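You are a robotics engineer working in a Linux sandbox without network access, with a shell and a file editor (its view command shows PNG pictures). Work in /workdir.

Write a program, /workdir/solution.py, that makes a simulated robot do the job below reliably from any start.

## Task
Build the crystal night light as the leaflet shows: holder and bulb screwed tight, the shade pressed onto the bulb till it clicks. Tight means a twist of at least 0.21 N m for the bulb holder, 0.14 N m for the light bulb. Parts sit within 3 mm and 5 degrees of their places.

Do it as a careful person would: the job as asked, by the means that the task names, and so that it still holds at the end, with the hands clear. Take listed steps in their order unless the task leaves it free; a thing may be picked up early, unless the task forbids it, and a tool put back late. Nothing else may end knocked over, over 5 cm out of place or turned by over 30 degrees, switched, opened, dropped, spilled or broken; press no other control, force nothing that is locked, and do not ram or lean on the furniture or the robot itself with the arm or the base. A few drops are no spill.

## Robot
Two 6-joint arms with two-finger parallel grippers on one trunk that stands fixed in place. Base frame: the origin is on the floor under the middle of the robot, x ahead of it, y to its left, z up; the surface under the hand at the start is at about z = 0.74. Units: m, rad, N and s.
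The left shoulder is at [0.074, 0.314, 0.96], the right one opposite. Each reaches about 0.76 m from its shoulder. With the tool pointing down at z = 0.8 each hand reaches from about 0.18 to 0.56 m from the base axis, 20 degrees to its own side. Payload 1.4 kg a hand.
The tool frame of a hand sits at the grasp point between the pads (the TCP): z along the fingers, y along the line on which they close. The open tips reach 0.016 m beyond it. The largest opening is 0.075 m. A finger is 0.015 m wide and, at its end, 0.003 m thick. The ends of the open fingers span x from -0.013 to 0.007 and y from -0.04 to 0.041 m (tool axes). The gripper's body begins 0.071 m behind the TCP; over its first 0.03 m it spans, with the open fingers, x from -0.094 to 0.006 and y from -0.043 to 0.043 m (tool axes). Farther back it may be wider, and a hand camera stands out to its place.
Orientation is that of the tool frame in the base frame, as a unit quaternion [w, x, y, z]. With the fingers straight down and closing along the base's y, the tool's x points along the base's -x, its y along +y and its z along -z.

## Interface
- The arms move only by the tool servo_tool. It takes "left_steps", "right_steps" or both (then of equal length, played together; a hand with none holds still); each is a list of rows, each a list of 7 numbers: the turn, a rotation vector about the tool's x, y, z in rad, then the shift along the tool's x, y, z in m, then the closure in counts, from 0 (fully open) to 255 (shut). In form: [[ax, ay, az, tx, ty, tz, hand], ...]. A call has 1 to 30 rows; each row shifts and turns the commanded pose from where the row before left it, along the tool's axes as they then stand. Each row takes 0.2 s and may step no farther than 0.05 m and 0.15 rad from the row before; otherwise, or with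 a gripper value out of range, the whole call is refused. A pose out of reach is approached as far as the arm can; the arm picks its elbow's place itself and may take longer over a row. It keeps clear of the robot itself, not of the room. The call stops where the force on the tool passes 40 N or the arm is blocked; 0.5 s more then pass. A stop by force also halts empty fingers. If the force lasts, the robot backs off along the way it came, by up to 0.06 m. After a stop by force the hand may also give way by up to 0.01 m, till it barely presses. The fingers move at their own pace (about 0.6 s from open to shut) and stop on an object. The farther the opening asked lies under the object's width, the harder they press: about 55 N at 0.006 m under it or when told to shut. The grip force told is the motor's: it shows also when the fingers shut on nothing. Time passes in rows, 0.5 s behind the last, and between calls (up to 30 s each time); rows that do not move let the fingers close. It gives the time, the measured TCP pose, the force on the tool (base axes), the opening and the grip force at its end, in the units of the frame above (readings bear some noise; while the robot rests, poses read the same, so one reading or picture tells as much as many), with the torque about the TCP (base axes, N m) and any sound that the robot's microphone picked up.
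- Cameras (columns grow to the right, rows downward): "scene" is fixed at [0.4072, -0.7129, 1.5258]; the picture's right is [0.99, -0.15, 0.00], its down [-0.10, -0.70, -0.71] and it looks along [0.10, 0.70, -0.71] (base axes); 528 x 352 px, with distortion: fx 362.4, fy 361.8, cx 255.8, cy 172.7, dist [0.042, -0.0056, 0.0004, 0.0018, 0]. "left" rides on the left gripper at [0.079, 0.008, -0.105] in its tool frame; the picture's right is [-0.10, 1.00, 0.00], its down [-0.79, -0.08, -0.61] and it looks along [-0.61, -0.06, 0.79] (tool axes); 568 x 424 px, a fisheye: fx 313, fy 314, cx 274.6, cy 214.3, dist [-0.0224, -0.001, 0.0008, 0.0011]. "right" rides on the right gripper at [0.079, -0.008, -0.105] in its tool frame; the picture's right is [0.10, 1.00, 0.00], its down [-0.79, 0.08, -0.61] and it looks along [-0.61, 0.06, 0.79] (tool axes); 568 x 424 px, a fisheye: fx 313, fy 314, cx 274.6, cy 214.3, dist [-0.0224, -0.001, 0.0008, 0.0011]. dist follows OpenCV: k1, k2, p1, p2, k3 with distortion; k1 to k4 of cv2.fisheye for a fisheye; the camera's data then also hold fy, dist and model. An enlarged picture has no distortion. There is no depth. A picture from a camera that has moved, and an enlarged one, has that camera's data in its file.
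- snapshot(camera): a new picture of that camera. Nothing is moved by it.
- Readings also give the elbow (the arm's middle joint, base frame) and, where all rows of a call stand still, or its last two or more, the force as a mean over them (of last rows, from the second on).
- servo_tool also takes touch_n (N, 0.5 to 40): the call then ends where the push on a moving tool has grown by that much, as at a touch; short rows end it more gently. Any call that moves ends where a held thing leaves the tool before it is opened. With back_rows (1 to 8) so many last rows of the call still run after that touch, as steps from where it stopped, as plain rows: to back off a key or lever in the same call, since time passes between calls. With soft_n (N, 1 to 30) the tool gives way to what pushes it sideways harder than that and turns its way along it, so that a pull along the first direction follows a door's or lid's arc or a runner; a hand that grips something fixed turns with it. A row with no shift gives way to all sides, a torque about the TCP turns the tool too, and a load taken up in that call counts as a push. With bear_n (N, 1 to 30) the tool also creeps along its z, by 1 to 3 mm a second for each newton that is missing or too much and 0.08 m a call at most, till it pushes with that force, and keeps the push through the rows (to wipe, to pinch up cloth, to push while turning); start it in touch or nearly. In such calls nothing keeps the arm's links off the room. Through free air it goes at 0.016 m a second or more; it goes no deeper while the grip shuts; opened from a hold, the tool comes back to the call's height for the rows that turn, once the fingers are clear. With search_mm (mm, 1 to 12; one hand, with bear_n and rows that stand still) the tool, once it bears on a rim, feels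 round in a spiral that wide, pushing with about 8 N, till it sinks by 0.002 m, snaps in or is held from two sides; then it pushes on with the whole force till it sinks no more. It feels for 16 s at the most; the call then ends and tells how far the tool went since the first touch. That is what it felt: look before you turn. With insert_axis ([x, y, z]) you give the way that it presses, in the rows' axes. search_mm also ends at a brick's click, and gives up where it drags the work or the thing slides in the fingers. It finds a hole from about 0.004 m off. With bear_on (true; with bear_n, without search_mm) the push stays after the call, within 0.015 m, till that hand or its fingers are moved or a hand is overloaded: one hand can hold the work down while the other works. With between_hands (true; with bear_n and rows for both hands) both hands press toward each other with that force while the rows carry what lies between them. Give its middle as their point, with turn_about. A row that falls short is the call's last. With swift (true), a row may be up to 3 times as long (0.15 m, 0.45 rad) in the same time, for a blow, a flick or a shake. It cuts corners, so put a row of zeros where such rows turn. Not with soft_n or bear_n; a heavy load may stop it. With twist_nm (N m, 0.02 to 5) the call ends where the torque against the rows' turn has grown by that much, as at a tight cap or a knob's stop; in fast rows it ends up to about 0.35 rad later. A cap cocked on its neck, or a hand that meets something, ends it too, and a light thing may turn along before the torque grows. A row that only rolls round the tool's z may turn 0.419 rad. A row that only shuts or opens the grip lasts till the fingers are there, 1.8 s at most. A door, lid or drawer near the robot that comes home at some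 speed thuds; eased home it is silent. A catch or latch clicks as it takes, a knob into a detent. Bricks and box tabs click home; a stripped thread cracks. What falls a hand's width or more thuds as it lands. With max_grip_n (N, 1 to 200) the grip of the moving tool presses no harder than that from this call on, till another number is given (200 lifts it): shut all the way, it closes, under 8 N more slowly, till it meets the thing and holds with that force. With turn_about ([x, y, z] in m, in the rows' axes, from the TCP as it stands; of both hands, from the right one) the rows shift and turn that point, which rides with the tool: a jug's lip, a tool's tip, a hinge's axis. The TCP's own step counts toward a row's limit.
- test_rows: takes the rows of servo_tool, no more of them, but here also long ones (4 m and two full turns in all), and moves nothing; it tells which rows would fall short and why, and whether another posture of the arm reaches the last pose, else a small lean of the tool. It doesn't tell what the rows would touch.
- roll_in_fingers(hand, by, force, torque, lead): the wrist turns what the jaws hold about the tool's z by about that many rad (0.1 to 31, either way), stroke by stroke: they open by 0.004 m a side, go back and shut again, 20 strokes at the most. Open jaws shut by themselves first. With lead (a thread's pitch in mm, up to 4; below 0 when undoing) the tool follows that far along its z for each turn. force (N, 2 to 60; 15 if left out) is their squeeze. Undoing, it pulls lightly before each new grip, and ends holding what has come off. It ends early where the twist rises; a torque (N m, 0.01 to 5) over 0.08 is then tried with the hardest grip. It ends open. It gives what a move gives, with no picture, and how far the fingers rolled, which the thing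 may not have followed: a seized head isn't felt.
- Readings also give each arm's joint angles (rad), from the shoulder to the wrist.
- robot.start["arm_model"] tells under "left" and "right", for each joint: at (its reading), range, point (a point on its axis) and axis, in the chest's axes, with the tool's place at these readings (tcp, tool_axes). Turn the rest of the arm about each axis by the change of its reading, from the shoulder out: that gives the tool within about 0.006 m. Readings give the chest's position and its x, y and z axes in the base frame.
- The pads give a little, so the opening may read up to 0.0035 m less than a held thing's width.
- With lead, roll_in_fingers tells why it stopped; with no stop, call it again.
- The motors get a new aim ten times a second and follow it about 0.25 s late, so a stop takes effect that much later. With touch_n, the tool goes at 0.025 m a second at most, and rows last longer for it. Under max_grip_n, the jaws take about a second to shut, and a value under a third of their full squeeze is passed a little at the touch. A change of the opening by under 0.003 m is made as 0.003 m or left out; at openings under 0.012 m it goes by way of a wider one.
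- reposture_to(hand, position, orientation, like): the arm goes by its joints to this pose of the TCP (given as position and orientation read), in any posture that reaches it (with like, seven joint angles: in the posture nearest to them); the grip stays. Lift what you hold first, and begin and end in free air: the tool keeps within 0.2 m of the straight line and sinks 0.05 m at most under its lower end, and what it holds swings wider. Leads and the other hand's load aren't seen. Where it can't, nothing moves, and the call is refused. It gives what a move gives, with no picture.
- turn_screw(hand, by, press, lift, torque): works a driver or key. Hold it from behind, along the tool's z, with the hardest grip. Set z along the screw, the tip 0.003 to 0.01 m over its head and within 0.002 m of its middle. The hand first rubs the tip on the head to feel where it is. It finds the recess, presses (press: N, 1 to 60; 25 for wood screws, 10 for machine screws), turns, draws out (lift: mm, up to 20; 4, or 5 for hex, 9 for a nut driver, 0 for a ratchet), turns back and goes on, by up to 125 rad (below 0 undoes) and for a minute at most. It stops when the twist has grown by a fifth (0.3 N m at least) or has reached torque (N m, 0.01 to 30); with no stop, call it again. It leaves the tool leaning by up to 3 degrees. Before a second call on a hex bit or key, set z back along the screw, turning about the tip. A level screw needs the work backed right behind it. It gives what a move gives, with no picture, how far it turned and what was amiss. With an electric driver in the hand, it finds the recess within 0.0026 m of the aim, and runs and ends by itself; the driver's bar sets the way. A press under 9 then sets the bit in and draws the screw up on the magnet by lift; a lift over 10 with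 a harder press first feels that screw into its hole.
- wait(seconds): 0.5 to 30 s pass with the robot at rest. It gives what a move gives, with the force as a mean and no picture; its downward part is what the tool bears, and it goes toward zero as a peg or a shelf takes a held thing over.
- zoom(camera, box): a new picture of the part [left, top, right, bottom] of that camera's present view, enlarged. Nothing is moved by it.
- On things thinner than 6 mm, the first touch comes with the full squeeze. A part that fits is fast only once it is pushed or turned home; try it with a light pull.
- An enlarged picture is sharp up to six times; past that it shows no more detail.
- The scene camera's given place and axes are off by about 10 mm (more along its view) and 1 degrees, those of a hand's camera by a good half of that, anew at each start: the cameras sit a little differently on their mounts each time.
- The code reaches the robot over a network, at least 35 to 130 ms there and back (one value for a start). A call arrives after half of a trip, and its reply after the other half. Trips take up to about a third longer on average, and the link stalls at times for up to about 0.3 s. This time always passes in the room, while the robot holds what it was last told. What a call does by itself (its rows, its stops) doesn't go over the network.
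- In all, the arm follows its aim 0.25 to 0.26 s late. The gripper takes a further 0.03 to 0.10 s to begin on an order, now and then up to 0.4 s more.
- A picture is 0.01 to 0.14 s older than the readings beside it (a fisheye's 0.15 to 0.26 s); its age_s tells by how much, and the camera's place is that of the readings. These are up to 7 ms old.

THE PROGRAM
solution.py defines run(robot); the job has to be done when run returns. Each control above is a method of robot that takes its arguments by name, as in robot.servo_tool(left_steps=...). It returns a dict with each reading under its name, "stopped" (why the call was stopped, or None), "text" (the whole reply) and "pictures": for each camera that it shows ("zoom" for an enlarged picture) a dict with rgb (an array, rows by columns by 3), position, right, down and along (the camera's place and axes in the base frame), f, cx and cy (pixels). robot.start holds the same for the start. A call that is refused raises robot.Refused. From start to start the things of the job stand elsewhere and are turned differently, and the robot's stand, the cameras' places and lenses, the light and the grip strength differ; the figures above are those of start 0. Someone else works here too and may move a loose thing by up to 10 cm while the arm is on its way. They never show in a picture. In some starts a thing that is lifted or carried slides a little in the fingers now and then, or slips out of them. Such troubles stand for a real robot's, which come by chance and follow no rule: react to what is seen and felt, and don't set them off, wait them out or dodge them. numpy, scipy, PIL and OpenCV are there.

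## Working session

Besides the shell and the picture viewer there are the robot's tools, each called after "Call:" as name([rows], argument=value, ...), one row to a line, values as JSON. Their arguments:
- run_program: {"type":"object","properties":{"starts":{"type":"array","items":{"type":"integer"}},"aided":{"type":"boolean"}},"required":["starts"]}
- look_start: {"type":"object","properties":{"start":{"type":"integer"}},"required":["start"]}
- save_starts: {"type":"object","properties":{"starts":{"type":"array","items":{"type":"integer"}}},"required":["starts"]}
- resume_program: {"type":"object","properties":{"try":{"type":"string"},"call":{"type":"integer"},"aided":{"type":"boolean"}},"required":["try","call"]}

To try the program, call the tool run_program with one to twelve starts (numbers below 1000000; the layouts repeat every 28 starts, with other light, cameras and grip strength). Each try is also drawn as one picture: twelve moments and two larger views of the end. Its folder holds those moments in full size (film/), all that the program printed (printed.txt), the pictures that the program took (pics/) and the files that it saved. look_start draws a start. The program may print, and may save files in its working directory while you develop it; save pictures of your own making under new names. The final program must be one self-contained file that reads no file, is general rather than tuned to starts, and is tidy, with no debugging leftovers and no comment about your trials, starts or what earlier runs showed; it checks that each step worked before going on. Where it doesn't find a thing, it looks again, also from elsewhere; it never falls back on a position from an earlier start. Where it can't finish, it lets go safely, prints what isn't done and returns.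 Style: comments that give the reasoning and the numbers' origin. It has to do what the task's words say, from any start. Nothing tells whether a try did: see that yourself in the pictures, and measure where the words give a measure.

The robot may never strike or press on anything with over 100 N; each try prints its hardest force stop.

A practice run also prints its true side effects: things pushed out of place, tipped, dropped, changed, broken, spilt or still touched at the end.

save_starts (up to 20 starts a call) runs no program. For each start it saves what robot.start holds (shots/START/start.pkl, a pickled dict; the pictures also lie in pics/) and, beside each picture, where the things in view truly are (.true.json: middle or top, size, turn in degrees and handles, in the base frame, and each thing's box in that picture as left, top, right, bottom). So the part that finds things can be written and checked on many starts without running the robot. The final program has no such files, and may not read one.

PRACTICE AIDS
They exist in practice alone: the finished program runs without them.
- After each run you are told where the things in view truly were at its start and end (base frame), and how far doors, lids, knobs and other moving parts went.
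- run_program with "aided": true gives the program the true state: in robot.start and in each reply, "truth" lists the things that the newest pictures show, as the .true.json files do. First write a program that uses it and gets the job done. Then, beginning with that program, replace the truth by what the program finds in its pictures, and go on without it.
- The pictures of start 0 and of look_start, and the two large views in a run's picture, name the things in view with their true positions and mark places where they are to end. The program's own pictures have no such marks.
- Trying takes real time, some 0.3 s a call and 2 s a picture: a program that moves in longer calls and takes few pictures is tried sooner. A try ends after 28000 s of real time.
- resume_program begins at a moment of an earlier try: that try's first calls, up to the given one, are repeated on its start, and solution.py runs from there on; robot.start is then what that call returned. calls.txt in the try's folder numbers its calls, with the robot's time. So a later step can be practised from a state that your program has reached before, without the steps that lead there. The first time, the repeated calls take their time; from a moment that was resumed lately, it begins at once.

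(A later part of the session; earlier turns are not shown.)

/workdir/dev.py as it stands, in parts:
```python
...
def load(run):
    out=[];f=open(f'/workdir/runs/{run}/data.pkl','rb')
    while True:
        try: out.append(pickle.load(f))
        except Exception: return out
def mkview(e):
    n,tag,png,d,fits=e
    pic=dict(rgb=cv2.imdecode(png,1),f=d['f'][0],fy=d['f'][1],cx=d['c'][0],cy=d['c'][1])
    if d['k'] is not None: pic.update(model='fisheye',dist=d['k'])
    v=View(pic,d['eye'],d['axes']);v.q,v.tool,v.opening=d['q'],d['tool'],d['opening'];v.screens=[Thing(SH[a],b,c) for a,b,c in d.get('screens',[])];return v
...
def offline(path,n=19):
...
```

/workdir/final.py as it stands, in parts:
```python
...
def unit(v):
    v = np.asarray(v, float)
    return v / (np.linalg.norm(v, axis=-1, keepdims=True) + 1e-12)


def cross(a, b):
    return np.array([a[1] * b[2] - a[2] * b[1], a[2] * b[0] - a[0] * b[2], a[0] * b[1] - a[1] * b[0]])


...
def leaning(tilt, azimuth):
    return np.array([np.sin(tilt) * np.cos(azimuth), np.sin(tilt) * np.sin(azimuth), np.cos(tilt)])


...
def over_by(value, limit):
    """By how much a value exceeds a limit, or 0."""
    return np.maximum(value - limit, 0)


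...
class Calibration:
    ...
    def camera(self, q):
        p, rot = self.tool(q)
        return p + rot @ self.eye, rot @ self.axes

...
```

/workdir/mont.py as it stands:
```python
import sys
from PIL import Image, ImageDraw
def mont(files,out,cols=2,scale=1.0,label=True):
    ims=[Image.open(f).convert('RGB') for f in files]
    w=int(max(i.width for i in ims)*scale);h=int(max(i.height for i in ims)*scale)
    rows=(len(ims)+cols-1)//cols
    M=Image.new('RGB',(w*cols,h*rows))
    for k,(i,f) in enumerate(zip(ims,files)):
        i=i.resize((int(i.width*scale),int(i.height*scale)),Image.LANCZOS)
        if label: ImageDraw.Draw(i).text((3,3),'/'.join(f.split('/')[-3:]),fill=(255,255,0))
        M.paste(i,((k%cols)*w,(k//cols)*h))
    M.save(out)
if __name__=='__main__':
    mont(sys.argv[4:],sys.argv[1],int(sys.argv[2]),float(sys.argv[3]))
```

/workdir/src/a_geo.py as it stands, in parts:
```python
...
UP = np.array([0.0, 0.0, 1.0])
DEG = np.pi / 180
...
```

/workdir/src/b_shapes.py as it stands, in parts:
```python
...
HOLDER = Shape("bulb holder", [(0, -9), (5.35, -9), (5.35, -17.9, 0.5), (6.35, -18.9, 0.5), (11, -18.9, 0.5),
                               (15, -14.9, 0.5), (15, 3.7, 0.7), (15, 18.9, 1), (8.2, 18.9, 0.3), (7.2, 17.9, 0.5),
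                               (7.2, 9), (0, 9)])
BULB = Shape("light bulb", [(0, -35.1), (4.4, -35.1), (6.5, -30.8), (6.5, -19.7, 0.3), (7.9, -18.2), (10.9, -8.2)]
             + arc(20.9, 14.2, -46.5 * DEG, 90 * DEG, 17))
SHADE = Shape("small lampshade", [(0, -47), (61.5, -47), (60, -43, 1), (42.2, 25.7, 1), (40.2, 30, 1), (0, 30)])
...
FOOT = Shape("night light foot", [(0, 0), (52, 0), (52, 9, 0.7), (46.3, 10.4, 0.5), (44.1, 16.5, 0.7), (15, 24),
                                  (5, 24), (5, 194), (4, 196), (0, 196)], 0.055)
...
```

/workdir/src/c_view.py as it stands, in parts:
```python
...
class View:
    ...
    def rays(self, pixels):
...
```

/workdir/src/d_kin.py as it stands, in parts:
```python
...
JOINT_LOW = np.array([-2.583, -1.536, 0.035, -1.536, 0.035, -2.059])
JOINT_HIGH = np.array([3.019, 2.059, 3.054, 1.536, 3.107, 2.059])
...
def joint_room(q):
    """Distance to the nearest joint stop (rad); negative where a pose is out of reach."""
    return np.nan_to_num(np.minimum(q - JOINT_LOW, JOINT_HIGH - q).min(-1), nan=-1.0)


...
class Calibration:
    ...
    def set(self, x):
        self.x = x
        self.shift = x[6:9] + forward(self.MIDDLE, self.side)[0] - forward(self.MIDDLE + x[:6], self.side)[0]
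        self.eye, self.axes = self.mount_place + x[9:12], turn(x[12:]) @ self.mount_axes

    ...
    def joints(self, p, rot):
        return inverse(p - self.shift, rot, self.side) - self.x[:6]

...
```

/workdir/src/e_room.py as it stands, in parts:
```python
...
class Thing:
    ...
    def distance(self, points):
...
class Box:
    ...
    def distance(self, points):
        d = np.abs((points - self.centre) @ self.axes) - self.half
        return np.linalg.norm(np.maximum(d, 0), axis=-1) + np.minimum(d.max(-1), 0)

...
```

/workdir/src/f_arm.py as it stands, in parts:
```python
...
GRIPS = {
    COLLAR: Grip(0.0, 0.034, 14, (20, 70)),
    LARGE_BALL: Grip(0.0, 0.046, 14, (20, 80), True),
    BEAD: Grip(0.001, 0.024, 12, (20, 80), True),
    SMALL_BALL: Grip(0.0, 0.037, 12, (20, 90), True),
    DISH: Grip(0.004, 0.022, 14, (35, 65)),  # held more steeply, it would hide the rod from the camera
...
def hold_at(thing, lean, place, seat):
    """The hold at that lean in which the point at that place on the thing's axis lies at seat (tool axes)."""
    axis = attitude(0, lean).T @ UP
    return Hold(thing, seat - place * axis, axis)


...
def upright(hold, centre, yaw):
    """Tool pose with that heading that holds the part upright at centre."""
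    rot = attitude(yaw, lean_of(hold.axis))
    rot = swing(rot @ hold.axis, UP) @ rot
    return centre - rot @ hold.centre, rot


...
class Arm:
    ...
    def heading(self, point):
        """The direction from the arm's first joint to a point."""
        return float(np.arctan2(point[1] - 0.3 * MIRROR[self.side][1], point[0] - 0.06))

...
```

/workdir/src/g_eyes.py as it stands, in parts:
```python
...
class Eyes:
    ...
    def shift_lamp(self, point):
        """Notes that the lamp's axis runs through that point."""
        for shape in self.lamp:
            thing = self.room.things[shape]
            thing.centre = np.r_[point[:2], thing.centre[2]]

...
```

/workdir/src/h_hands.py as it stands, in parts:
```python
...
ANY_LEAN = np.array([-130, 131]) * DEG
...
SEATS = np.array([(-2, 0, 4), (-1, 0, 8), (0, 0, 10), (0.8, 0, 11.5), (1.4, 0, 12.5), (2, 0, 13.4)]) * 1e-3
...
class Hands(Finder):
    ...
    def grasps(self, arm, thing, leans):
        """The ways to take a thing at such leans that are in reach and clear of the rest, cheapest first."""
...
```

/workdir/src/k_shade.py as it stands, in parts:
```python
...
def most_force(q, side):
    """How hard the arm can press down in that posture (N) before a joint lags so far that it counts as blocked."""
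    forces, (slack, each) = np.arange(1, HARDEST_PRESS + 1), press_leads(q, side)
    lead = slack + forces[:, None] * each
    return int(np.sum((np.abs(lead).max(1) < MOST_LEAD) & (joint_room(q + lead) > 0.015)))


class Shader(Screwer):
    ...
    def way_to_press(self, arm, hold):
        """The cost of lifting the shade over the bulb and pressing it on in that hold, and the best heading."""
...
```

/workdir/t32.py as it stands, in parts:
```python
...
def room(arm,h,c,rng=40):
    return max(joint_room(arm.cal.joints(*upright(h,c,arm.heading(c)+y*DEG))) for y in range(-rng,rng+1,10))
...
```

View /workdir/v/a.png

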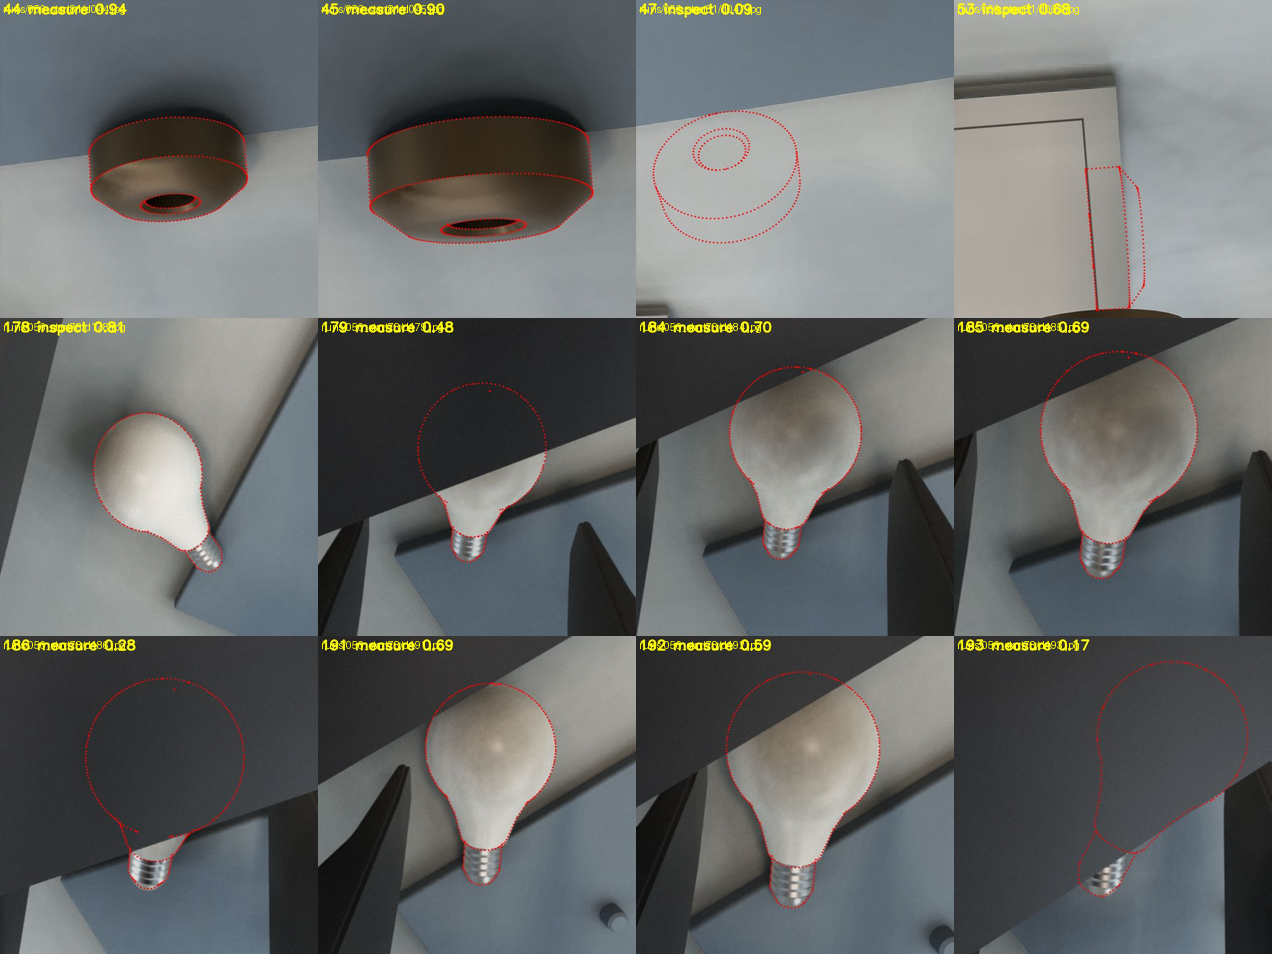

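```bash
cd /workdir && sed -n '/^class Shader/,/def seat_shade/p' src/k_shade.py | head -175; grep -n "closure" src/*_*.py | cut -c1-140
```

```text
class Shader(Screwer):
    def __init__(self, robot):
        super().__init__(robot)
        self.asides = [20, -20, 0, -40, -30]  # headings to watch from (degrees); each attempt begins with the next

    def way_to_press(self, arm, hold):
        """The cost of lifting the shade over the bulb and pressing it on in that hold, and the best heading."""
        place, best = np.r_[self.room.things[FOOT].centre[:2], TABLE + HEIGHTS[SHADE]], (np.inf, 0)
        for aside in np.arange(-50, 51, 10) * DEG:
            p, rot = upright(hold, place, arm.heading(place) + aside)
            q = arm.cal.joints(np.array([p, p + 0.072 * UP]), rot)
            if joint_room(q).min() > 0.06 and lean_of(hold.axis) < 80 * DEG:
                lacking = HARDEST_PRESS - most_force(q[0], arm.side)
                cost = lacking / 5 + 3 * over_by(0.15, joint_room(q).min()) + 0.3 * abs(aside)
                best = min(best, (cost, arm.heading(place) + aside))
        return best

    def best_press(self):
        """The cost, heading, arm and hold on the finial with which the shade can be pressed hardest."""
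        options = []
        for arm, lean in product((self.right, self.left), range(35, 60, 3)):
            hold = hold_at(self.room.things[SHADE], lean * DEG, GRIPS[SHADE].place, SEATS[1])
            options.append((*self.way_to_press(arm, hold), arm, hold))
        return min(options, key=lambda option: option[0])

    def stand_by(self, arm):
        """Takes a camera to where it sees the holder and the shade over it from the side: 0.29 m away, or
        nearer where the arm can't fold up so far."""
        place = np.r_[self.room.things[FOOT].centre[:2], 1.02]
        arm.closure = closure_for(WIDEST)
        for away, aside in product((0.17, 0.14, 0.12), self.asides):
            yaw = arm.heading(place) + aside * DEG * MIRROR[arm.side][1]
            if self.visit(arm, place - away * leaning(np.pi / 2, yaw), attitude(yaw, 78 * DEG)):
                return self.find_candle(arm, 0.022)
        raise Trouble("the lamp can't be seen from the side")

    def find_candle(self, arm, doubt):
        """The holder's place and the lamp's axis, from the outline of sleeve, holder and bulb together."""
        holder = self.room.things[HOLDER]
        view = self.close_up(arm, CANDLE, holder.centre + 0.01 * UP, doubt)
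        fit = self.match(view, CANDLE, holder.centre, [UP], doubt, 0.03)
        fit = refine(view, fit, 0.002, 0.1, 0.0006)  # the camera's own tilt is unsure by a degree or two
        self.show(view, [fit], "candle", (fit.centre - holder.centre) * 1000, fit.axis[:2] / DEG)
        if fit.score < 0.45:
            raise Lost(FOOT)
        holder.centre = fit.centre
        self.shift_lamp(fit.centre)
        return fit

    def shade_offset(self, arm, candle, offset, axis, doubt):
        """How far the shade is from its place on the candle, and its axis, given a guess at both."""
        place = candle.centre + (HEIGHTS[SHADE] - HEIGHTS[HOLDER]) * candle.axis
        # Distances come from the outlines' sizes, and the shade's reads 1.4 % farther than the candle's.
        bias = 0.014 * flat(place - arm.cal.camera(arm.q)[0])
        view = arm.zoom(place + offset, SHADE.size + doubt)
        fit = self.match(view, SHADE, place + offset + bias, [axis], doubt)
        upend = swing(candle.axis, UP)
        offset, axis = upend @ (fit.centre - place - bias), upend @ fit.axis
        self.show(view, [fit], "shade", offset * 1000, axis[:2] / DEG)
        self.truth(SHADE, BULB)
        if fit.score < 0.45:
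            raise Trouble("the shade is not seen over the lamp")
        return offset, axis

    def clicked(self):
        return any(word in self.right.heard for word in ("snap", "click"))

    def press(self, arm):
        """Presses straight down with the gripped shade, harder and harder, till it clicks."""
        arm.grip(0, 60)
        (p0, rot0), jac = arm.pose(), jacobian(arm.q, arm.side)
        rot0 = swing(rot0 @ arm.held.axis, UP) @ rot0
        (slack, each), most = press_leads(arm.q, arm.side), most_force(arm.q, arm.side)
        base = arm.q + slack
        for force in [2, 4] + list(np.linspace(4, most, 2 + most // 3)[1:]):
            p, rot = arm.pose()
            # Under 20 N or so the fingers slide down the finial, till they land on the shade after 9 mm.
            if self.clicked() or norm(flat(p - p0)) > 0.005 or p0[2] - p[2] > 0.014:
                break
            # The springs aren't known exactly, so whatever the hand strays is taken off the next command.
            base = base + 0.7 * np.linalg.solve(jac, np.r_[flat(p0 - p), rotvec(rot0 @ rot.T)])
            going = arm.send(list(np.linspace(arm.command, base + force * each, 4)[1:]), rest=2, may_stop=True)
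            self.say("  press", force, going, (arm.pose()[0] - p0) * 1000, rotvec(rot0 @ arm.pose()[1].T) / DEG, arm.reply[arm.side + "_contact_force"], self.right.heard)
            if not going:
                break
        self.truth(SHADE, BULB)
        arm.relax()

    def lower_shade(self, arm):
        """Lowers the shade in that hand onto the bulb, guided by the other hand's camera, and presses it on."""
        hold, watcher = arm.held, arm.other
        place = self.stand_by(watcher).centre + (HEIGHTS[SHADE] - HEIGHTS[HOLDER]) * UP
        cost, yaw = self.way_to_press(arm, hold)
        if not np.isfinite(cost):
            raise Trouble("the shade sits badly in the fingers")

        def over(height):
            return upright(hold, place + height * UP, yaw)

        def look(doubt):
            """Corrects the place that this arm aims at by what the other sees."""
            nonlocal place
            self.check_hold(arm)
            p, rot = arm.pose()
            centre = p + rot @ hold.centre
            place = centre - self.shade_offset(watcher, candle, centre - place, rot @ hold.axis, doubt)[0]

        arm.travel(arm.reach(*over(0.072)), rest=2)  # its rim clears the bulb from 0.056 m up
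        candle = self.find_candle(watcher, 0.008)  # once the shade hides the bulb, the outline tells too little
        self.right.heard, pressed = "", False
        try:
            for height, doubt in ((0.066, 0.02), (0.034, 0.006), (0.014, 0.004)):
                arm.line(*over(height), 0.012)
                arm.settle(*over(height), hold.centre, 0.0012, 0.003, 0.015, 5)
                look(doubt)
            # The clip takes only within 2 mm of the bulb's axis.  It meets the bulb 1 to 2 mm over its place.
            arm.poise(*over(0), hold.centre, 0.009, 0.0007)
            look(0.004)
            for _ in range(3):
                arm.poise(*over(0), hold.centre, 0.009, 0.0007)
                miss = arm.sink(*over(-0.001), hold.centre)
                self.say("  sunk", miss * 1000)
                if norm(miss[:2]) < 0.0025:
                    self.truth(SHADE, BULB)
                    self.press(arm)
                    pressed = True
                    break
                arm.line(*over(0.009), 0.006)
        finally:
            # Without a click, it is lifted off again, or left on the bulb for an arm that presses much harder.
            best = self.best_press()
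            if arm.held and (self.clicked() or pressed and best[2] is watcher and best[0] < cost - 0.8):
                arm.unload().score = 0
                arm.grip(GRIPS[SHADE].opening + 0.006)
                arm.back_off(0.025 * UP, 0.012)
            elif arm.held:
                arm.grip(0, GRIPS[SHADE].force)
                arm.back_off((place[2] + 0.066 - (arm.pose()[0] + arm.pose()[1] @ hold.centre)[2]) * UP, 0.012)
                self.check_hold(arm, 0.012)
        if not arm.held and not self.seen_on_lamp(watcher, SHADE):
            raise Lost(SHADE)
        if not self.clicked():
            raise Trouble("the shade has not clicked")

    def retake_shade(self):
        """Lifts the shade that rests on the bulb off it, with the arm that presses hardest; gives that arm."""
        cost, yaw, arm, hold = self.best_press()
        self.say("retake", arm.side, cost, lean_of(hold.axis) / DEG)
        if not np.isfinite(cost):
            raise Trouble("no hand reaches the top of the shade")
        arm.other.park()
        try:
            arm.closure = closure_for(GRIPS[SHADE].opening)
            arm.travel(arm.reach(*upright(hold, hold.thing.centre + 0.045 * UP, yaw)), rest=2)
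            self.measure(arm, hold.thing, 0.025, 0.45)
            self.take(arm, Grasp(*upright(hold, hold.thing.centre, yaw), hold))
        finally:
            self.lamp.remove(SHADE)
            hold.thing.score = float(bool(arm.held))
        if not arm.held:
            raise Lost(SHADE)
        arm.back_off(0.026 * UP)
        return arm

    def fit_shade(self):
        """Puts the shade on the bulb and presses it till it clicks."""
        self.asides.append(self.asides.pop(0))
        if not self.knows(FOOT):
            self.locate(FOOT)
        arm = self.left if self.left.held else self.right
        if SHADE not in self.lamp and (self.knows(SHADE) or not self.seen_on_lamp(self.left, SHADE)):
            arm.other.park()
            self.fetch(arm, SHADE, lambda hold: self.way_to_press(arm, hold)[0])
            self.lower_shade(arm)
        elif not self.clicked():
src/f_arm.py:78:def closure_for(opening):
src/f_arm.py:88:        self.closure, self.held, self.other = 0, None, None
src/f_arm.py:128:        return [[*map(float, rotvec(rot[i].T @ rot[i + 1])), *map(float, rot[i].T @ (p[i + 1] - p[i])), self.closure]
src/f_arm.py:290:        self.closure = 255 if force else closure_for(opening)
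src/ga_map.py:339:            arm.closure = 255
src/ga_map.py:353:        arm.closure = 255
src/h_hands.py:78:        arm.closure = closure_for(opening)
src/i_build.py:92:            arm.closure = closure_for(0.05)
src/j_screw.py:42:        arm.closure = closure_for(WIDEST)
src/j_screw.py:142:        middle, opening = (first + last) / 2, closure_for(grip.width + 0.018)
src/j_screw.py:152:            arm.closure = opening
src/j_screw.py:158:            arm.closure = 255  # shut in the same call, so that the twist counts from the empty hand's
src/j_screw.py:178:        arm.closure = opening
src/k_shade.py:49:        arm.closure = closure_for(WIDEST)
src/k_shade.py:172:            arm.closure = closure_for(GRIPS[SHADE].opening)
```

```bash
cd /workdir && sed -n '/^class Box/,/def add_board/p' src/e_room.py; sed -n '/def covered/,/def lines/p' src/c_view.py | head -50; sed -n '/def reach/,/def relax/p;/def park/,/def view/p' src/f_arm.py | head -150
```

```text
class Box:
    def __init__(self, centre, half, axes=np.eye(3)):
        self.centre, self.half, self.axes = np.array(centre, float), np.array(half, float), axes

    def distance(self, points):
        d = np.abs((points - self.centre) @ self.axes) - self.half
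        return np.linalg.norm(np.maximum(d, 0), axis=-1) + np.minimum(d.max(-1), 0)

    def outside(self, points):
        """Distance from its outline, seen from above; negative over it."""
        d = (np.abs((points - self.centre) @ self.axes) - self.half)[..., :2]
        return np.linalg.norm(np.maximum(d, 0), axis=-1) + np.minimum(d.max(-1), 0)


class Room:
    def __init__(self):
        self.things, self.boards, self.studs, self.front = {}, [], [], 0.0
        # The robot's own beam, trunk and shoulders, as far out as test_rows keeps the hand from them.
        self.walls = [Box([0, 0, 0.822], [0.171, 0.435, 0.027]), Box([0, 0, 0.7], [0.045, 0.18, 0.37]),
                      Box([0.02, 0.3, 0.93], [0.085, 0.08, 0.045]), Box([0.02, -0.3, 0.93], [0.085, 0.08, 0.045])]

    def add_board(self, board, studs):
    def covered(self, points):
        """Whether the camera's own hand is in the way of those points."""
        if self.tool is None:
            return np.zeros(points.shape[:-1], bool)
        x, eye = (points - self.tool[0]) @ self.tool[1], (self.eye - self.tool[0]) @ self.tool[1]
        way = x - eye
        # The fingers' sides toward the camera: 3 mm thick at the end, 8 mm at 15 mm behind the TCP.
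        t = (0.007 - eye[0]) / np.minimum(way[..., 0], -1e-9)
        at = eye + t[..., None] * way
        out = np.abs(at[..., 1]) - self.opening / 2
        thick = np.interp(at[..., 2], [-0.05, -0.015, 0.016], [0.025, 0.0095, 0.0045])
        hidden = (t < 1) & (at[..., 2] < 0.017) & (out < thick)
        hidden &= (out > -0.0005) | (at[..., 2] < -0.058)
        # Their pads, whose far edges slope back at 45 degrees.
        t = (np.sign(way[..., 1]) * (self.opening / 2 + 0.001) - eye[1]) / (way[..., 1] + 1e-12)
        at = eye + t[..., None] * way
        hidden |= (t > 0) & (t < 1) & (at[..., 2] < 0.017) & (at[..., 0] < 0.008) & (at[..., 0] > at[..., 2] - 0.026)
        for other in self.screens:
            hidden |= other.shape.hides(points.reshape(-1, 3), self.eye, other.centre, other.axis).reshape(hidden.shape)
        return hidden

    def channels(self, blur):
        """Brightness and two colour differences."""
        if blur not in self.cache:
            r, g, b = cv2.split(cv2.GaussianBlur(self.rgb, (0, 0), blur))
            self.cache[blur] = cv2.merge([(r + g + b) / 3, 1.2 * (r - b), 1.2 * (g - (r + b) / 2)])
        return self.cache[blur]

    def directions(self, shrink, spread):
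        """Edge directions as doubled-angle vectors, near unit length on any clear edge."""
        if (shrink, spread) not in self.cache:
            img = self.channels(0.7 * shrink)[::shrink, ::shrink]
            gx, gy = (cv2.Sobel(img, -1, *d) / (8 * img[..., :1] + 200) for d in ((1, 0), (0, 1)))
            field = np.dstack([(gx * gx - gy * gy).sum(2), 2 * (gx * gy).sum(2)])
            field /= (gx * gx + gy * gy).sum(2, keepdims=True) + 0.02 ** 2
            field *= self.free[::shrink, ::shrink, None]
            self.cache[shrink, spread] = cv2.GaussianBlur(field, (0, 0), spread)
        return self.cache[shrink, spread]

    def agreement(self, points, ways, shrink, spread):
        """How well the edges at rows of points run along those ways, as a mean for each row."""
        u = self.project(points)
        x, y = np.moveaxis(unit(self.project(points + 1e-4 * ways) - u), 2, 0)
        field = cv2.remap(self.directions(shrink, spread), (u / shrink).astype(np.float32), None, cv2.INTER_LINEAR)
        return np.mean(field[..., 0] * (y * y - x * x) - field[..., 1] * 2 * x * y, 1)

    def lines(self, shape, centre, axis, spacing):
    def reach(self, p, rot, room=0.04):
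        q = self.cal.joints(p, rot)
        if np.any(joint_room(q) < room):
            raise NoWay("a pose is out of the %s arm's reach" % self.side)
        return q

    # ---- moving ----
    def rows(self, commands):
        """The servo rows that lead from each joint command to the next."""
        p, rot, _ = forward(commands, self.side)
        return [[*map(float, rotvec(rot[i].T @ rot[i + 1])), *map(float, rot[i].T @ (p[i + 1] - p[i])), self.closure]
                for i in range(len(p) - 1)]

    def allows(self, stops):
        """Whether the robot, which keeps clear of itself by its own rules, would go through those joint waypoints."""
        leads = [b + np.sign(b - a) * friction_lag(b) for a, b in zip([self.q] + stops, stops)]
        path = [np.linspace(a, b, 24 // len(stops) + 1)[1:] for a, b in zip([self.command] + leads, leads)]
        rows = self.rows([self.command, *chain(*path)])
        return "fall short" not in self.robot.test_rows(**{self.side + "_steps": rows})["text"]

    def send(self, commands, rest=1, pause=0, may_stop=False, **options):
        """Plays joint commands as servo rows, with still rows before and after; tells whether all ran."""
        commands = [self.command] * (1 + pause) + list(commands)
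        commands += commands[-1:] * rest
        rows = self.rows(commands)
        for i in range(0, len(rows), 30):  # a call takes 30 rows
            reply = self.robot.servo_tool(**{self.side + "_steps": rows[i:i + 30]}, **options)
            self.read(reply)
            self.other.read(reply)
            self.command = commands[min(i + 30, len(rows))]
            short = re.search(r"row (\d+): .*short by (\S+) m and (\S+) rad", reply["text"])
            if reply["stopped"]:  # this sets the commands of both arms to where they stand
                self.command, self.other.command = self.q.copy(), self.other.q.copy()
            elif short:  # a row out of reach is the last, and the command stays about that far before its end
                n, lag = i + int(short[1]), 2 * friction_lag(self.q)
                row = rows[n - 1]
                share = min(1, max(float(short[2]) / (norm(row[3:6]) + 0.001), float(short[3]) / (norm(row[:3]) + 0.01)))
                self.command = self.q + np.clip(commands[n] + share * (commands[n - 1] - commands[n]) - self.q, -lag, lag)
            cut = reply["stopped"] or any("out of reach" in key for key in reply)
            self.feel_load(reply["stopped"] or "")
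            if reply["stopped"] and not may_stop:
                raise Trouble("the %s arm was stopped: %s" % (self.side, reply["stopped"]))
            if cut:
                return False
        return True

    def feel_load(self, stopped):
        """Raises Lost if the thing is no longer between the fingers (whose pads give 3.5 mm)."""
        if self.held and (self.opening < GRIPS[self.held.thing.shape].width - 0.006 or "left the tool" in stopped):
            thing = self.unload()
            thing.centre[2] = TABLE + thing.shape.reach
            raise Lost(thing.shape)

    def unload(self):
        """Notes that the thing in the hand stays where it is now."""
        hold, (p, rot) = self.held, self.pose()
        hold.thing.centre, hold.thing.axis, self.held = p + rot @ hold.centre, rot @ hold.axis, None
        return hold.thing

    def held_up(self):
        """Whether the hand bears on something; in free air the upward force reads under 5 N."""
        return self.reply[self.side + "_contact_force"][2] > 7

    def relax(self):
    def park(self):
        """Moves the hand out to the side, well over the table and clear of the other arm."""
        mirror = MIRROR[self.side]
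        q = self.reach(np.array([0.28, 0.46, 1.0]) * mirror, attitude(0.63 * mirror[1], 0.5))
        if np.abs(q - self.q).max() > 0.1:
            self.travel(q)

    # ---- seeing ----
    def view(self, picture):
```

```bash
cd /workdir && cat > t91.py <<'EOF'
from dev import *
j=offline('056_start54/state9');T=j.room.things
print(T[FOOT].centre,T[HOLDER].centre,j.right.cal.x[:6]/DEG,j.right.cal.shift*1000,j.left.cal.x[:6]/DEG)
for arm in (j.right,j.left):
  for lean in (35,40,45,50,55):
    hold=hold_at(T[SHADE],lean*DEG,GRIPS[SHADE].place,SEATS[2]);c,y=j.way_to_press(arm,hold)
    place=np.r_[T[FOOT].centre[:2],1.006];out=[]
    for dz in (.06,.072,.08,.09):
        out.append(max(joint_room(arm.cal.joints(*upright(hold,place+dz*UP,arm.heading(place)+a*DEG))) for a in range(-50,51,10)))
    print(arm.side,lean,'%.2f'%c,'%.0f'%((y-arm.heading(place))/DEG),np.array(out),most_force(arm.cal.joints(*upright(hold,place,y)),arm.side) if np.isfinite(c) else '')
EOF
python3 t91.py; sed -n 1,24p src/k_shade.py; sed -n '/def joint_room/,/^$/p' src/d_kin.py; grep -n "SHADE: " src/*_*.py; awk '/STEP 9/{f=1} f' runs/056_start54/log.txt | cut -c1-150 | tail -n +61 | grep -v measure; grep -h "candle \[" runs/05[3-6]*/log.txt | head -0;  sed -n '/def line(/,/def settle/p;/def back_off/,/^$/p;/def grip(/,/^$/p;/def spheres/,/^$/p' src/f_arm.py
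```

```text
[ 0.4  -0.05  0.74] [ 0.4  -0.05  0.95] [-0.   -0.12  0.63  3.46  2.83 -0.51] [17.49  8.6   2.35] [-0.    1.54  0.53  1.04 -0.63  2.27]
right 35 1.38 40 [0.4  0.34 0.3  0.24] 23
right 40 0.90 50 [0.55 0.5  0.46 0.41] 26
right 45 1.06 50 [0.7  0.64 0.61 0.56] 24
right 50 1.46 -50 [0.84 0.79 0.75 0.71] 22
right 55 1.66 -50 [0.98 0.93 0.9  0.86] 21
left 35 inf 46 [-1. -1. -1. -1.] 
left 40 2.50 -20 [ 0.44  0.36  0.29 -1.  ] 16
left 45 2.21 -40 [0.63 0.57 0.53 0.47] 18
left 50 2.41 40 [0.81 0.75 0.71 0.67] 17
left 55 1.66 50 [0.97 0.92 0.89 0.84] 21
# ----------------------------------------------------------------------------------------------
# The shade
# ----------------------------------------------------------------------------------------------
HARDEST_PRESS = 28  # N; much beyond it the fingers slide off the finial


def press_leads(q, side):
    """How far each joint's command has to lead it: to take up its friction, and for each newton downward."""
    each = jacobian(q, side).T @ [0, 0, -1, 0, 0, 0] / STIFFNESS
    return 0.8 * np.clip(each * STIFFNESS * 50, -1, 1) * friction_lag(q), each


def most_force(q, side):
    """How hard the arm can press down in that posture (N) before a joint lags so far that it counts as blocked."""
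    forces, (slack, each) = np.arange(1, HARDEST_PRESS + 1), press_leads(q, side)
    lead = slack + forces[:, None] * each
    return int(np.sum((np.abs(lead).max(1) < MOST_LEAD) & (joint_room(q + lead) > 0.015)))


class Shader(Screwer):
    def __init__(self, robot):
        super().__init__(robot)
        self.asides = [20, -20, 0, -40, -30]  # headings to watch from (degrees); each attempt begins with the next

def joint_room(q):
    """Distance to the nearest joint stop (rad); negative where a pose is out of reach."""
    return np.nan_to_num(np.minimum(q - JOINT_LOW, JOINT_HIGH - q).min(-1), nan=-1.0)

src/b_shapes.py:137:           SLEEVE: 0.1638, HOLDER: 0.202, BULB: 0.240, SHADE: 0.266}
src/e_room.py:13:    SHADE: [(62, -47, -10, 0), (52, -10, 30, 0), (7.3, 0, 47, 1)],
src/f_arm.py:41:    SHADE: Grip(0.040, 0.0145, 30, (30, 70)),
src/ga_map.py:21:    SHADE: Looks(0.062, 0.055, (-1.0, 0.41, 0.08), (0.7, 0.25, 0.07), WARM, 0.2, (0, 6, 104)),
1107 #227 candle 0.83/1.00 candle [-2.4 -2.8  1. ] [-1.2  2.1]
1107 TROUBLE a pose is out of the right arm's reach
1116 #228 candle 0.84/0.95 candle [ 1.7  1.7 -0.3] [0.5 1.6]
1116 TROUBLE a pose is out of the right arm's reach
1116 SET ASIDE small lampshade
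1122 #229 pshade 0.84/0.89 hold [ 0.  -0.1  0.3] 0.2734 [25.3 -0.  39.4] 39.22 -0.2993
1136 #231 pshade 0.80/1.00 inspect [ 5.4  0.1 -2.5] 0.0869 1.17
1136   margin 0.7128 [0.8, 0.09] 0.0869
1136 === grasp small lampshade right  1.49 (40, np.int64(2)) 40
1136    TRUTH pshade [ 513 -318  795] t0 y66;
1136 opening 0.032
1147 at grasp [ 0.9 -0.4 -0.2]
1149 gripped 0.0137 28.8
1151 #235 pshade 0.85/0.87 hold [ 0.  -0.1 -0.3] 0.1892 [26.6 -0.1 39.3] 39.5 -0.1852
1155 #236 candle 0.83/0.93 candle [-0.5 -1.2  1.8] [0.1 1.4]
1155 TROUBLE a pose is out of the right arm's reach
1155 SET ASIDE small lampshade
1163 #237 pshade 0.83/0.86 hold [0.1 0.1 0.4] 0.2907 [26.7 -0.  39.7] 39.75 -0.04715
1176 END ['t foot', 'collar', 'l ball', 's bead', 'l ball', 'p dish', 'sleeve', 'holder', 't bulb'] cpu 119
    def line(self, p, rot=None, step=0.025, pivot=np.zeros(3), **options):
        return self.follow(self.straight(p, self.pose()[1] if rot is None else rot, pivot), step, **options)

    def back_off(self, shift, step=0.025):
    def back_off(self, shift, step=0.025):
        """Shifts the hand straight by that much, or by as much of it as is in reach."""
        """Shifts the hand straight by that much, or by as much of it as is in reach."""
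        p, rot = self.pose()
        p, rot = self.pose()
        share = np.linspace(0, 1, 9)[1:, None]
        share = np.linspace(0, 1, 9)[1:, None]
        path = self.cal.joints(p + share * shift, rot)
        path = self.cal.joints(p + share * shift, rot)
        path = path[np.logical_and.accumulate(joint_room(path) > 0.01)]
        path = path[np.logical_and.accumulate(joint_room(path) > 0.01)]
        if len(path):
        if len(path):
            self.follow(path, step, rest=2)
            self.follow(path, step, rest=2)


    def settle(self, p, rot, point=np.zeros(3), level=0.0008, height=0.0012, tilt=0.025, tries=8):
    def grip(self, opening, force=None):
        """Opens to that width or, given a force (N), shuts on what lies between the fingers."""
        self.closure = 255 if force else closure_for(opening)
        self.send([], rest=1, **({"max_grip_n": force} if force else {}))

    def spheres(self, q, opening=None, load=True):
        """Centres and radii of the spheres that cover the hand, its load, wrist and forearm."""
        p, rot, joints = forward(q + self.cal.x[:6], self.side)
        hand = hand_spheres(self.opening if opening is None else opening)
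        if self.held and load:
            hold, shape = self.held, self.held.thing.shape
            e = np.array(across(hold.axis))
            for radius, lo, hi, _ in np.array(SOLIDS[shape]) * 1e-3:
                size = min(radius, (hi - lo) / 2)
                ring = np.r_[e, -e, (e + e[::-1] * [[1], [-1]]) * 0.707, -(e + e[::-1] * [[1], [-1]]) * 0.707]
                for z in (lo + size, hi - size):
                    hand = np.r_[hand, np.c_[hold.centre + z * hold.axis + ring * (radius - size), [size] * 8]]
        centres = p[..., None, :] + np.einsum("...ij,nj->...ni", rot, hand[:, :3])
        share = np.array([0, 0.25, 0.5, 0.75])[:, None]
        links = np.concatenate([joints[..., 4:5, :], joints[..., 3:4, :] * (1 - share) + joints[..., 2:3, :] * share], -2)
        return np.concatenate([centres, links], -2) + self.cal.shift, np.r_[hand[:, 3], [0.04] * 5]
```

```bash
cd /workdir && cat > t91.py <<'EOF'
from dev import *
np.set_printoptions(precision=3)
j=offline('056_start54/state9');T=j.room.things;arm=j.right
print(T[FOOT].centre,T[HOLDER].centre,JOINT_LOW,JOINT_HIGH)
hold=hold_at(T[SHADE],39.5*DEG,GRIPS[SHADE].place,SEATS[2]);print(hold.centre)
j.shift_lamp(T[HOLDER].centre+[-.0078,-.0022,0])
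c,y=j.way_to_press(arm,hold);place=np.r_[T[FOOT].centre[:2],1.006];print(c,(y-arm.heading(place))/DEG)
for dz in (0,.06,.072,.076,.08,.085,.09): print(dz,arm.cal.joints(*upright(hold,place+dz*UP,y)))
for a in range(-50,51,10):
    q=arm.cal.joints(*upright(hold,place+np.array([0,.072,.09])[:,None]*UP,arm.heading(place)+a*DEG));print(a,joint_room(q),q[:,2],most_force(q[0],'right') if joint_room(q[0])>0 else '')
EOF
python3 t91.py; sed -n '/^def inverse/,/^def joint_room/p' src/d_kin.py; grep -n "STRAIGHT_ELBOW" src/*_*.py
```

```text
[ 0.403 -0.053  0.743] [ 0.403 -0.053  0.945] [-2.583 -1.536  0.035 -1.536  0.035 -2.059] [3.019 2.059 3.054 1.536 3.107 2.059]
[0.025 0.    0.041]
0.8903797898353594 50.0
0 [ 0.47   0.217  1.353  1.103  0.943 -0.905]
0.06 [ 0.47   0.321  0.962  1.391  0.943 -0.905]
0.072 [ 0.47   0.359  0.852  1.462  0.943 -0.905]
0.076 [ 0.47   0.375  0.811  1.488  0.943 -0.905]
0.08 [ 0.47   0.391  0.766  1.516  0.943 -0.905]
0.085 [ 0.47   0.415  0.704  1.554  0.943 -0.905]
0.09 [ 0.47   0.444  0.633  1.596  0.943 -0.905]
-50 [ 0.418  0.055 -0.084] [1.342 0.833 0.605] 26
-40 [0.555 0.22  0.111] [1.448 0.993 0.824] 21
-30 [0.66  0.34  0.242] [1.528 1.103 0.955] 18
-20 [0.734 0.421 0.33 ] [1.584 1.176 1.039] 16
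-10 [0.778 0.47  0.381] [1.618 1.218 1.087] 15
0 [0.793 0.486 0.398] [1.63  1.232 1.103] 15
10 [0.78  0.472 0.384] [1.62 1.22 1.09] 15
20 [0.74  0.428 0.336] [1.589 1.181 1.045] 16
30 [0.669 0.349 0.253] [1.535 1.111 0.966] 18
40 [0.567 0.233 0.126] [1.457 1.006 0.839] 21
50 [ 0.433  0.074 -0.06 ] [1.353 0.852 0.633] 26
def inverse(p, rot, side, straightest=0.96):
    """Joint angles with the elbow up, for one pose or for many; NaN where the cosine of the elbow's
    bend would exceed straightest, since a nearly straight arm can't be steered finely."""
    m = MIRROR[side]
    p, rot = np.asarray(p) * m, rot * np.outer(m, m)
    wrist = p - 0.044 * rot[..., 0] - 0.1662 * rot[..., 2] - [0.06, 0.3, 0.96]
    base = np.arctan2(wrist[..., 1], wrist[..., 0])
    c, s = np.cos(base)[..., None], np.sin(base)[..., None]
    out, side_way, up = c * rot[..., 0, :] + s * rot[..., 1, :], c * rot[..., 1, :] - s * rot[..., 0, :], rot[..., 2, :]
    bend = np.arctan2(out[..., 2], up[..., 2]) % (2 * np.pi)
    x = np.hypot(wrist[..., 0], wrist[..., 1]) - 0.074 * np.sin(bend) - 0.02
    z = wrist[..., 2] - 0.074 * np.cos(bend)
    upper, fore = 0.264, np.hypot(0.06, 0.245)
    cos_elbow = (x * x + z * z - upper ** 2 - fore ** 2) / (2 * upper * fore)
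    elbow = np.where(np.abs(cos_elbow) < straightest, np.arccos(np.clip(cos_elbow, -1, 1)), np.nan)
    q2 = np.arctan2(x, z) - np.arctan2(fore * np.sin(elbow), upper + fore * cos_elbow)
    q3 = elbow + np.arctan2(0.06, 0.245)
    level = np.cos(bend)[..., None] * out - np.sin(bend)[..., None] * up
    return np.stack([-base, q2, q3, bend - q2 - q3, np.arccos(np.clip(-side_way[..., 2], -1, 1)),
                     np.arctan2(level[..., 1], level[..., 0])], -1)


def jacobian(q, side):
    """How the TCP shifts and the tool turns with each joint."""
    p, rot, _ = forward(q, side)
    ps, rots, _ = forward(q + 1e-5 * np.eye(6), side)
    return np.c_[ps - p, rotvec(rots @ rot.T)].T / 1e-5


def joint_room(q):
src/d_kin.py:92:STRAIGHT_ELBOW, STRAIGHT_ELBOW_STEP = 0.85, 0.016
src/f_arm.py:202:                       moves[:, 2] * (fine[1:, 2] < STRAIGHT_ELBOW) / STRAIGHT_ELBOW_STEP]
```

```bash
cd /workdir && for s in 106 22 25 51 55 109; do echo "-- $s"; grep -B1 TROUBLE runs/056_start$s/log.txt | grep -v "^--" | cut -c1-130; done; cat > t92.py <<'EOF'
from dev import *
j=offline('056_start78/state8');T=j.room.things;arm=j.right;b=T[BULB];b.axis=leaning(84*DEG,np.arctan2(b.axis[1],b.axis[0]));print(b.centre,b.axis)
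G=j.grasps(arm,b,ANY_LEAN);seen=set()
for g in G:
    if g.kind[0] in seen: continue
    seen.add(g.kind[0]);eye=arm.cal.camera(arm.cal.joints(g.p,g.rot))[0];s=np.linspace(0,1,12)[:,None]
    d=j.room.walls[0].distance(eye+s*(b.centre-eye))
    print(g.kind[0],'%.2f'%g.cost,eye,'%.1f'%(over_by(b.shape.radius*s[:,0],d).max()*1000),end=' | ')
EOF
python3 t92.py
```

```text
-- 106
434 #138 sleeve 0.38/1.00 measure [-12.6   5.5   7.2] 25.15
434 TROUBLE the candle sleeve is not where it was
965 #202 t bulb 0.11/0.85 measure [-4.8 12.3  8.4] 26.2
965 TROUBLE the light bulb is not where it was
1225 #234 candle 0.81/0.93 candle [2.5 1.2 1.8] [-0.7  0.8]
1225 TROUBLE a pose is out of the right arm's reach
1233 #235 candle 0.78/0.91 candle [ 0.3 -1.4  1. ] [-0.3  0.7]
1233 TROUBLE a pose is out of the right arm's reach
1275 #243 candle 0.81/1.00 candle [-0.3  2.4 -0.5] [-0.5  0.7]
1275 TROUBLE a pose is out of the right arm's reach
1284 #244 candle 0.81/0.97 candle [-1.  -0.3 -0.5] [-0.5  0.3]
1284 TROUBLE a pose is out of the right arm's reach
-- 22
258    TRUTH t foot [396 -40 838] t0 y123; s bead [402 -47 942] t1 y2;
260 TROUBLE the brass bead has not gone onto the rod
352 #118 p dish 0.10/0.87 measure [ 1.4 -4.4  2.5] 2.602
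352 TROUBLE the drip dish is not where it was
378 #124 p dish 0.22/0.94 measure [-0.1 -0.1  0.1] 1.118
378 TROUBLE the drip dish is not where it was
-- 25
128 #45 collar 0.93/1.00 measure [8.6 0.9 1.1] 0.05754
128 TROUBLE a pose is out of the left arm's reach
260 #77 s bead 0.17/1.00 inspect [20.1 10.9  3.2] 87.04 87.34
260 TROUBLE the brass bead is not where it was
-- 51
289    TRUTH t foot [326  39 838] t0 y23; s bead [330  29 939] t23 y-112;
291 TROUBLE the brass bead has not gone onto the rod
367 opening 0.032
367 TROUBLE the left arm has no clear way
-- 55
  STOP stopped in row 11 (left hand): the held thing left the tool; the commanded pose is now the measured one
220 TROUBLE the large crystal ball is not where it was
429    TRUTH t foot [406 -64 838] t0 y-141; sleeve [411 -71 953] t14 y150;
432 TROUBLE the candle sleeve has not gone onto the rod
-- 109
128 #48 collar 0.93/1.00 measure [13.3  2.   3.2] 0.3232
128 TROUBLE a pose is out of the left arm's reach
  STOP stopped in row 13 (left hand): the force on the tool passed its limit at 40 N (the readings are from after the stop); the c
199 TROUBLE the left arm was stopped: stopped in row 13 (left hand): the force on the tool passed its limit at 40 N (the readings 
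[ 0.21 -0.31  0.76] [-0.85  0.51  0.1 ]
-105 1.24 [ 0.16 -0.28  0.89] 0.6 | -110 1.33 [ 0.17 -0.29  0.89] 0.0 | -115 1.44 [ 0.17 -0.31  0.89] 0.0 | -100 1.46 [ 0.15 -0.28  0.88] 6.5 | -95 1.81 [ 0.14 -0.27  0.88] 10.3 | -120 1.94 [ 0.18 -0.32  0.89] 0.0 | -90 2.16 [ 0.13 -0.27  0.87] 15.6 | -85 2.71 [ 0.13 -0.25  0.86] 21.6 | -125 2.80 [ 0.19 -0.33  0.89] 0.0 | -80 3.48 [ 0.13 -0.25  0.86] 22.8 | -75 13.52 [ 0.12 -0.24  0.85] 27.2 | 
```

```bash
cd /workdir && cat > t93.py <<'EOF'
from dev import *
np.set_printoptions(precision=3)
D={e[0]:e for e in load('056_start78')}
P={179:((12,219),(318,103)),186:((0,254),(318,155)),193:((36,318),(318,149)),191:((0,141),(244,0)),184:((0,129),(289,0))}
A=[];B=[]
for n,pp in P.items():
    v=mkview(D[n]);r=v.rays(np.array(pp,float)*v.rgb.shape[1]/318);nn=unit(np.cross(r[0],r[1]));print(n,v.eye,nn)
    e=v.eye+np.array([0,0,0.]);A.append(nn[[0,2]]);B.append(nn@v.eye-nn[1]*(-.29))
x=np.linalg.lstsq(np.array(A),np.array(B),rcond=None)[0];print(x,np.array(A)@x-B)
for r,n in (('056_start22',118),('056_start22',124),('056_start106',202),('056_start106',138)):
    e=[e for e in load(r) if e[0]==n][0];print(r,n,mkview(e).eye,e[4][0][1])
EOF
python3 t93.py; python3 mont.py v/a.png 4 0.5 runs/056_start22/d118.jpg runs/056_start22/d124.jpg runs/056_start106/d138.jpg runs/056_start106/d202.jpg; grep -B9 "TROUBLE the brass bead has not\|TROUBLE the candle sleeve has not" runs/056_start{22,51,55}/log.txt | cut -d- -f2- | cut -c1-110
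```

```text
179 [ 0.138 -0.262  0.909] [0.892 0.009 0.451]
186 [ 0.148 -0.268  0.882] [ 0.829 -0.022  0.559]
193 [ 0.145 -0.314  0.886] [ 0.789 -0.041  0.613]
191 [ 0.149 -0.316  0.925] [ 0.982 -0.005  0.191]
184 [ 0.148 -0.27   0.92 ] [0.976 0.    0.218]
[0.161 0.864] [ 0.     0.001 -0.001 -0.    -0.   ]
056_start22 118 [0.138 0.317 0.886] [0.214 0.262 0.768]
056_start22 124 [0.133 0.227 0.898] [0.213 0.265 0.766]
056_start106 202 [ 0.421 -0.179  0.899] [ 0.397 -0.169  0.775]
056_start106 138 [0.271 0.457 0.85 ] [0.379 0.441 0.778]
248   thread -0.3202 0.7671
248 #87 rod 0.69/1.00 rod [ 0.8 -0.8  0.8] [-0.   0.5]
252   step 0.012 [ 1.1 -0.7 13.4]
252 #88 s bead 0.92/0.84 hold [-0.2 -0.   0.3] 0.1457 [1.5 0.3 9.1] 69.35 0.7313
252   thread 3.019 0.7112
252 #89 rod 0.78/1.00 rod [ 0.7 -1.1  0.5] [-0.   0.2]
255   step 0.009 [ 1.  -0.5  8.5]
258   down [ 4.7 -4.7 10.5]
258    TRUTH t foot [396 -40 838] t0 y123; s bead [402 -47 942] t1 y2;
runs/056_start22/log.txt:260 TROUBLE the brass bead has not gone onto the rod
-
272   thread -0.946 0.6472
272 #93 rod 0.89/1.00 rod [-1.   1.8  0.1] [0.1 0.8]
276   step 0.012 [ 1.1 -0.   9.8]
276 #94 s bead 0.90/0.87 hold [-0.1 -0.   0.2] 0.1147 [ 3.   0.1 12.7] 40.61 0.5135
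276   thread -2.212 0.4348
276 #95 rod 0.88/1.00 rod [-0.5 -0.4  0.1] [0.2 0.8]
286   step 0.009 [-1.7 -2.6  8.3]
289   down [ 4.5 -9.7  6.3]
289    TRUTH t foot [326  39 838] t0 y23; s bead [330  29 939] t23 y-112;
runs/056_start51/log.txt:291 TROUBLE the brass bead has not gone onto the rod
-
409   thread 1.513 0.5729
409 #118 rod 0.93/1.00 rod [ 2.4 -1.3 -0.5] [-0.6  0.8]
414   step 0.012 [ 0.4 -0.9 13. ]
414 #119 sleeve 0.75/0.87 hold [-0.1 -0.   0.2] 0.1798 [-1.  -0.1  6.8] 40.34 0.2914
414   thread -0.9092 0.6548
414 #120 rod 0.90/1.00 rod [-1.2 -1.4  0.7] [-0.   0.1]
425   step 0.009 [ 2.3 -3.7 11.1]
429   down [ 5.4 -6.9  4.9]
429    TRUTH t foot [406 -64 838] t0 y-141; sleeve [411 -71 953] t14 y150;
runs/056_start55/log.txt:432 TROUBLE the candle sleeve has not gone onto the rod
```

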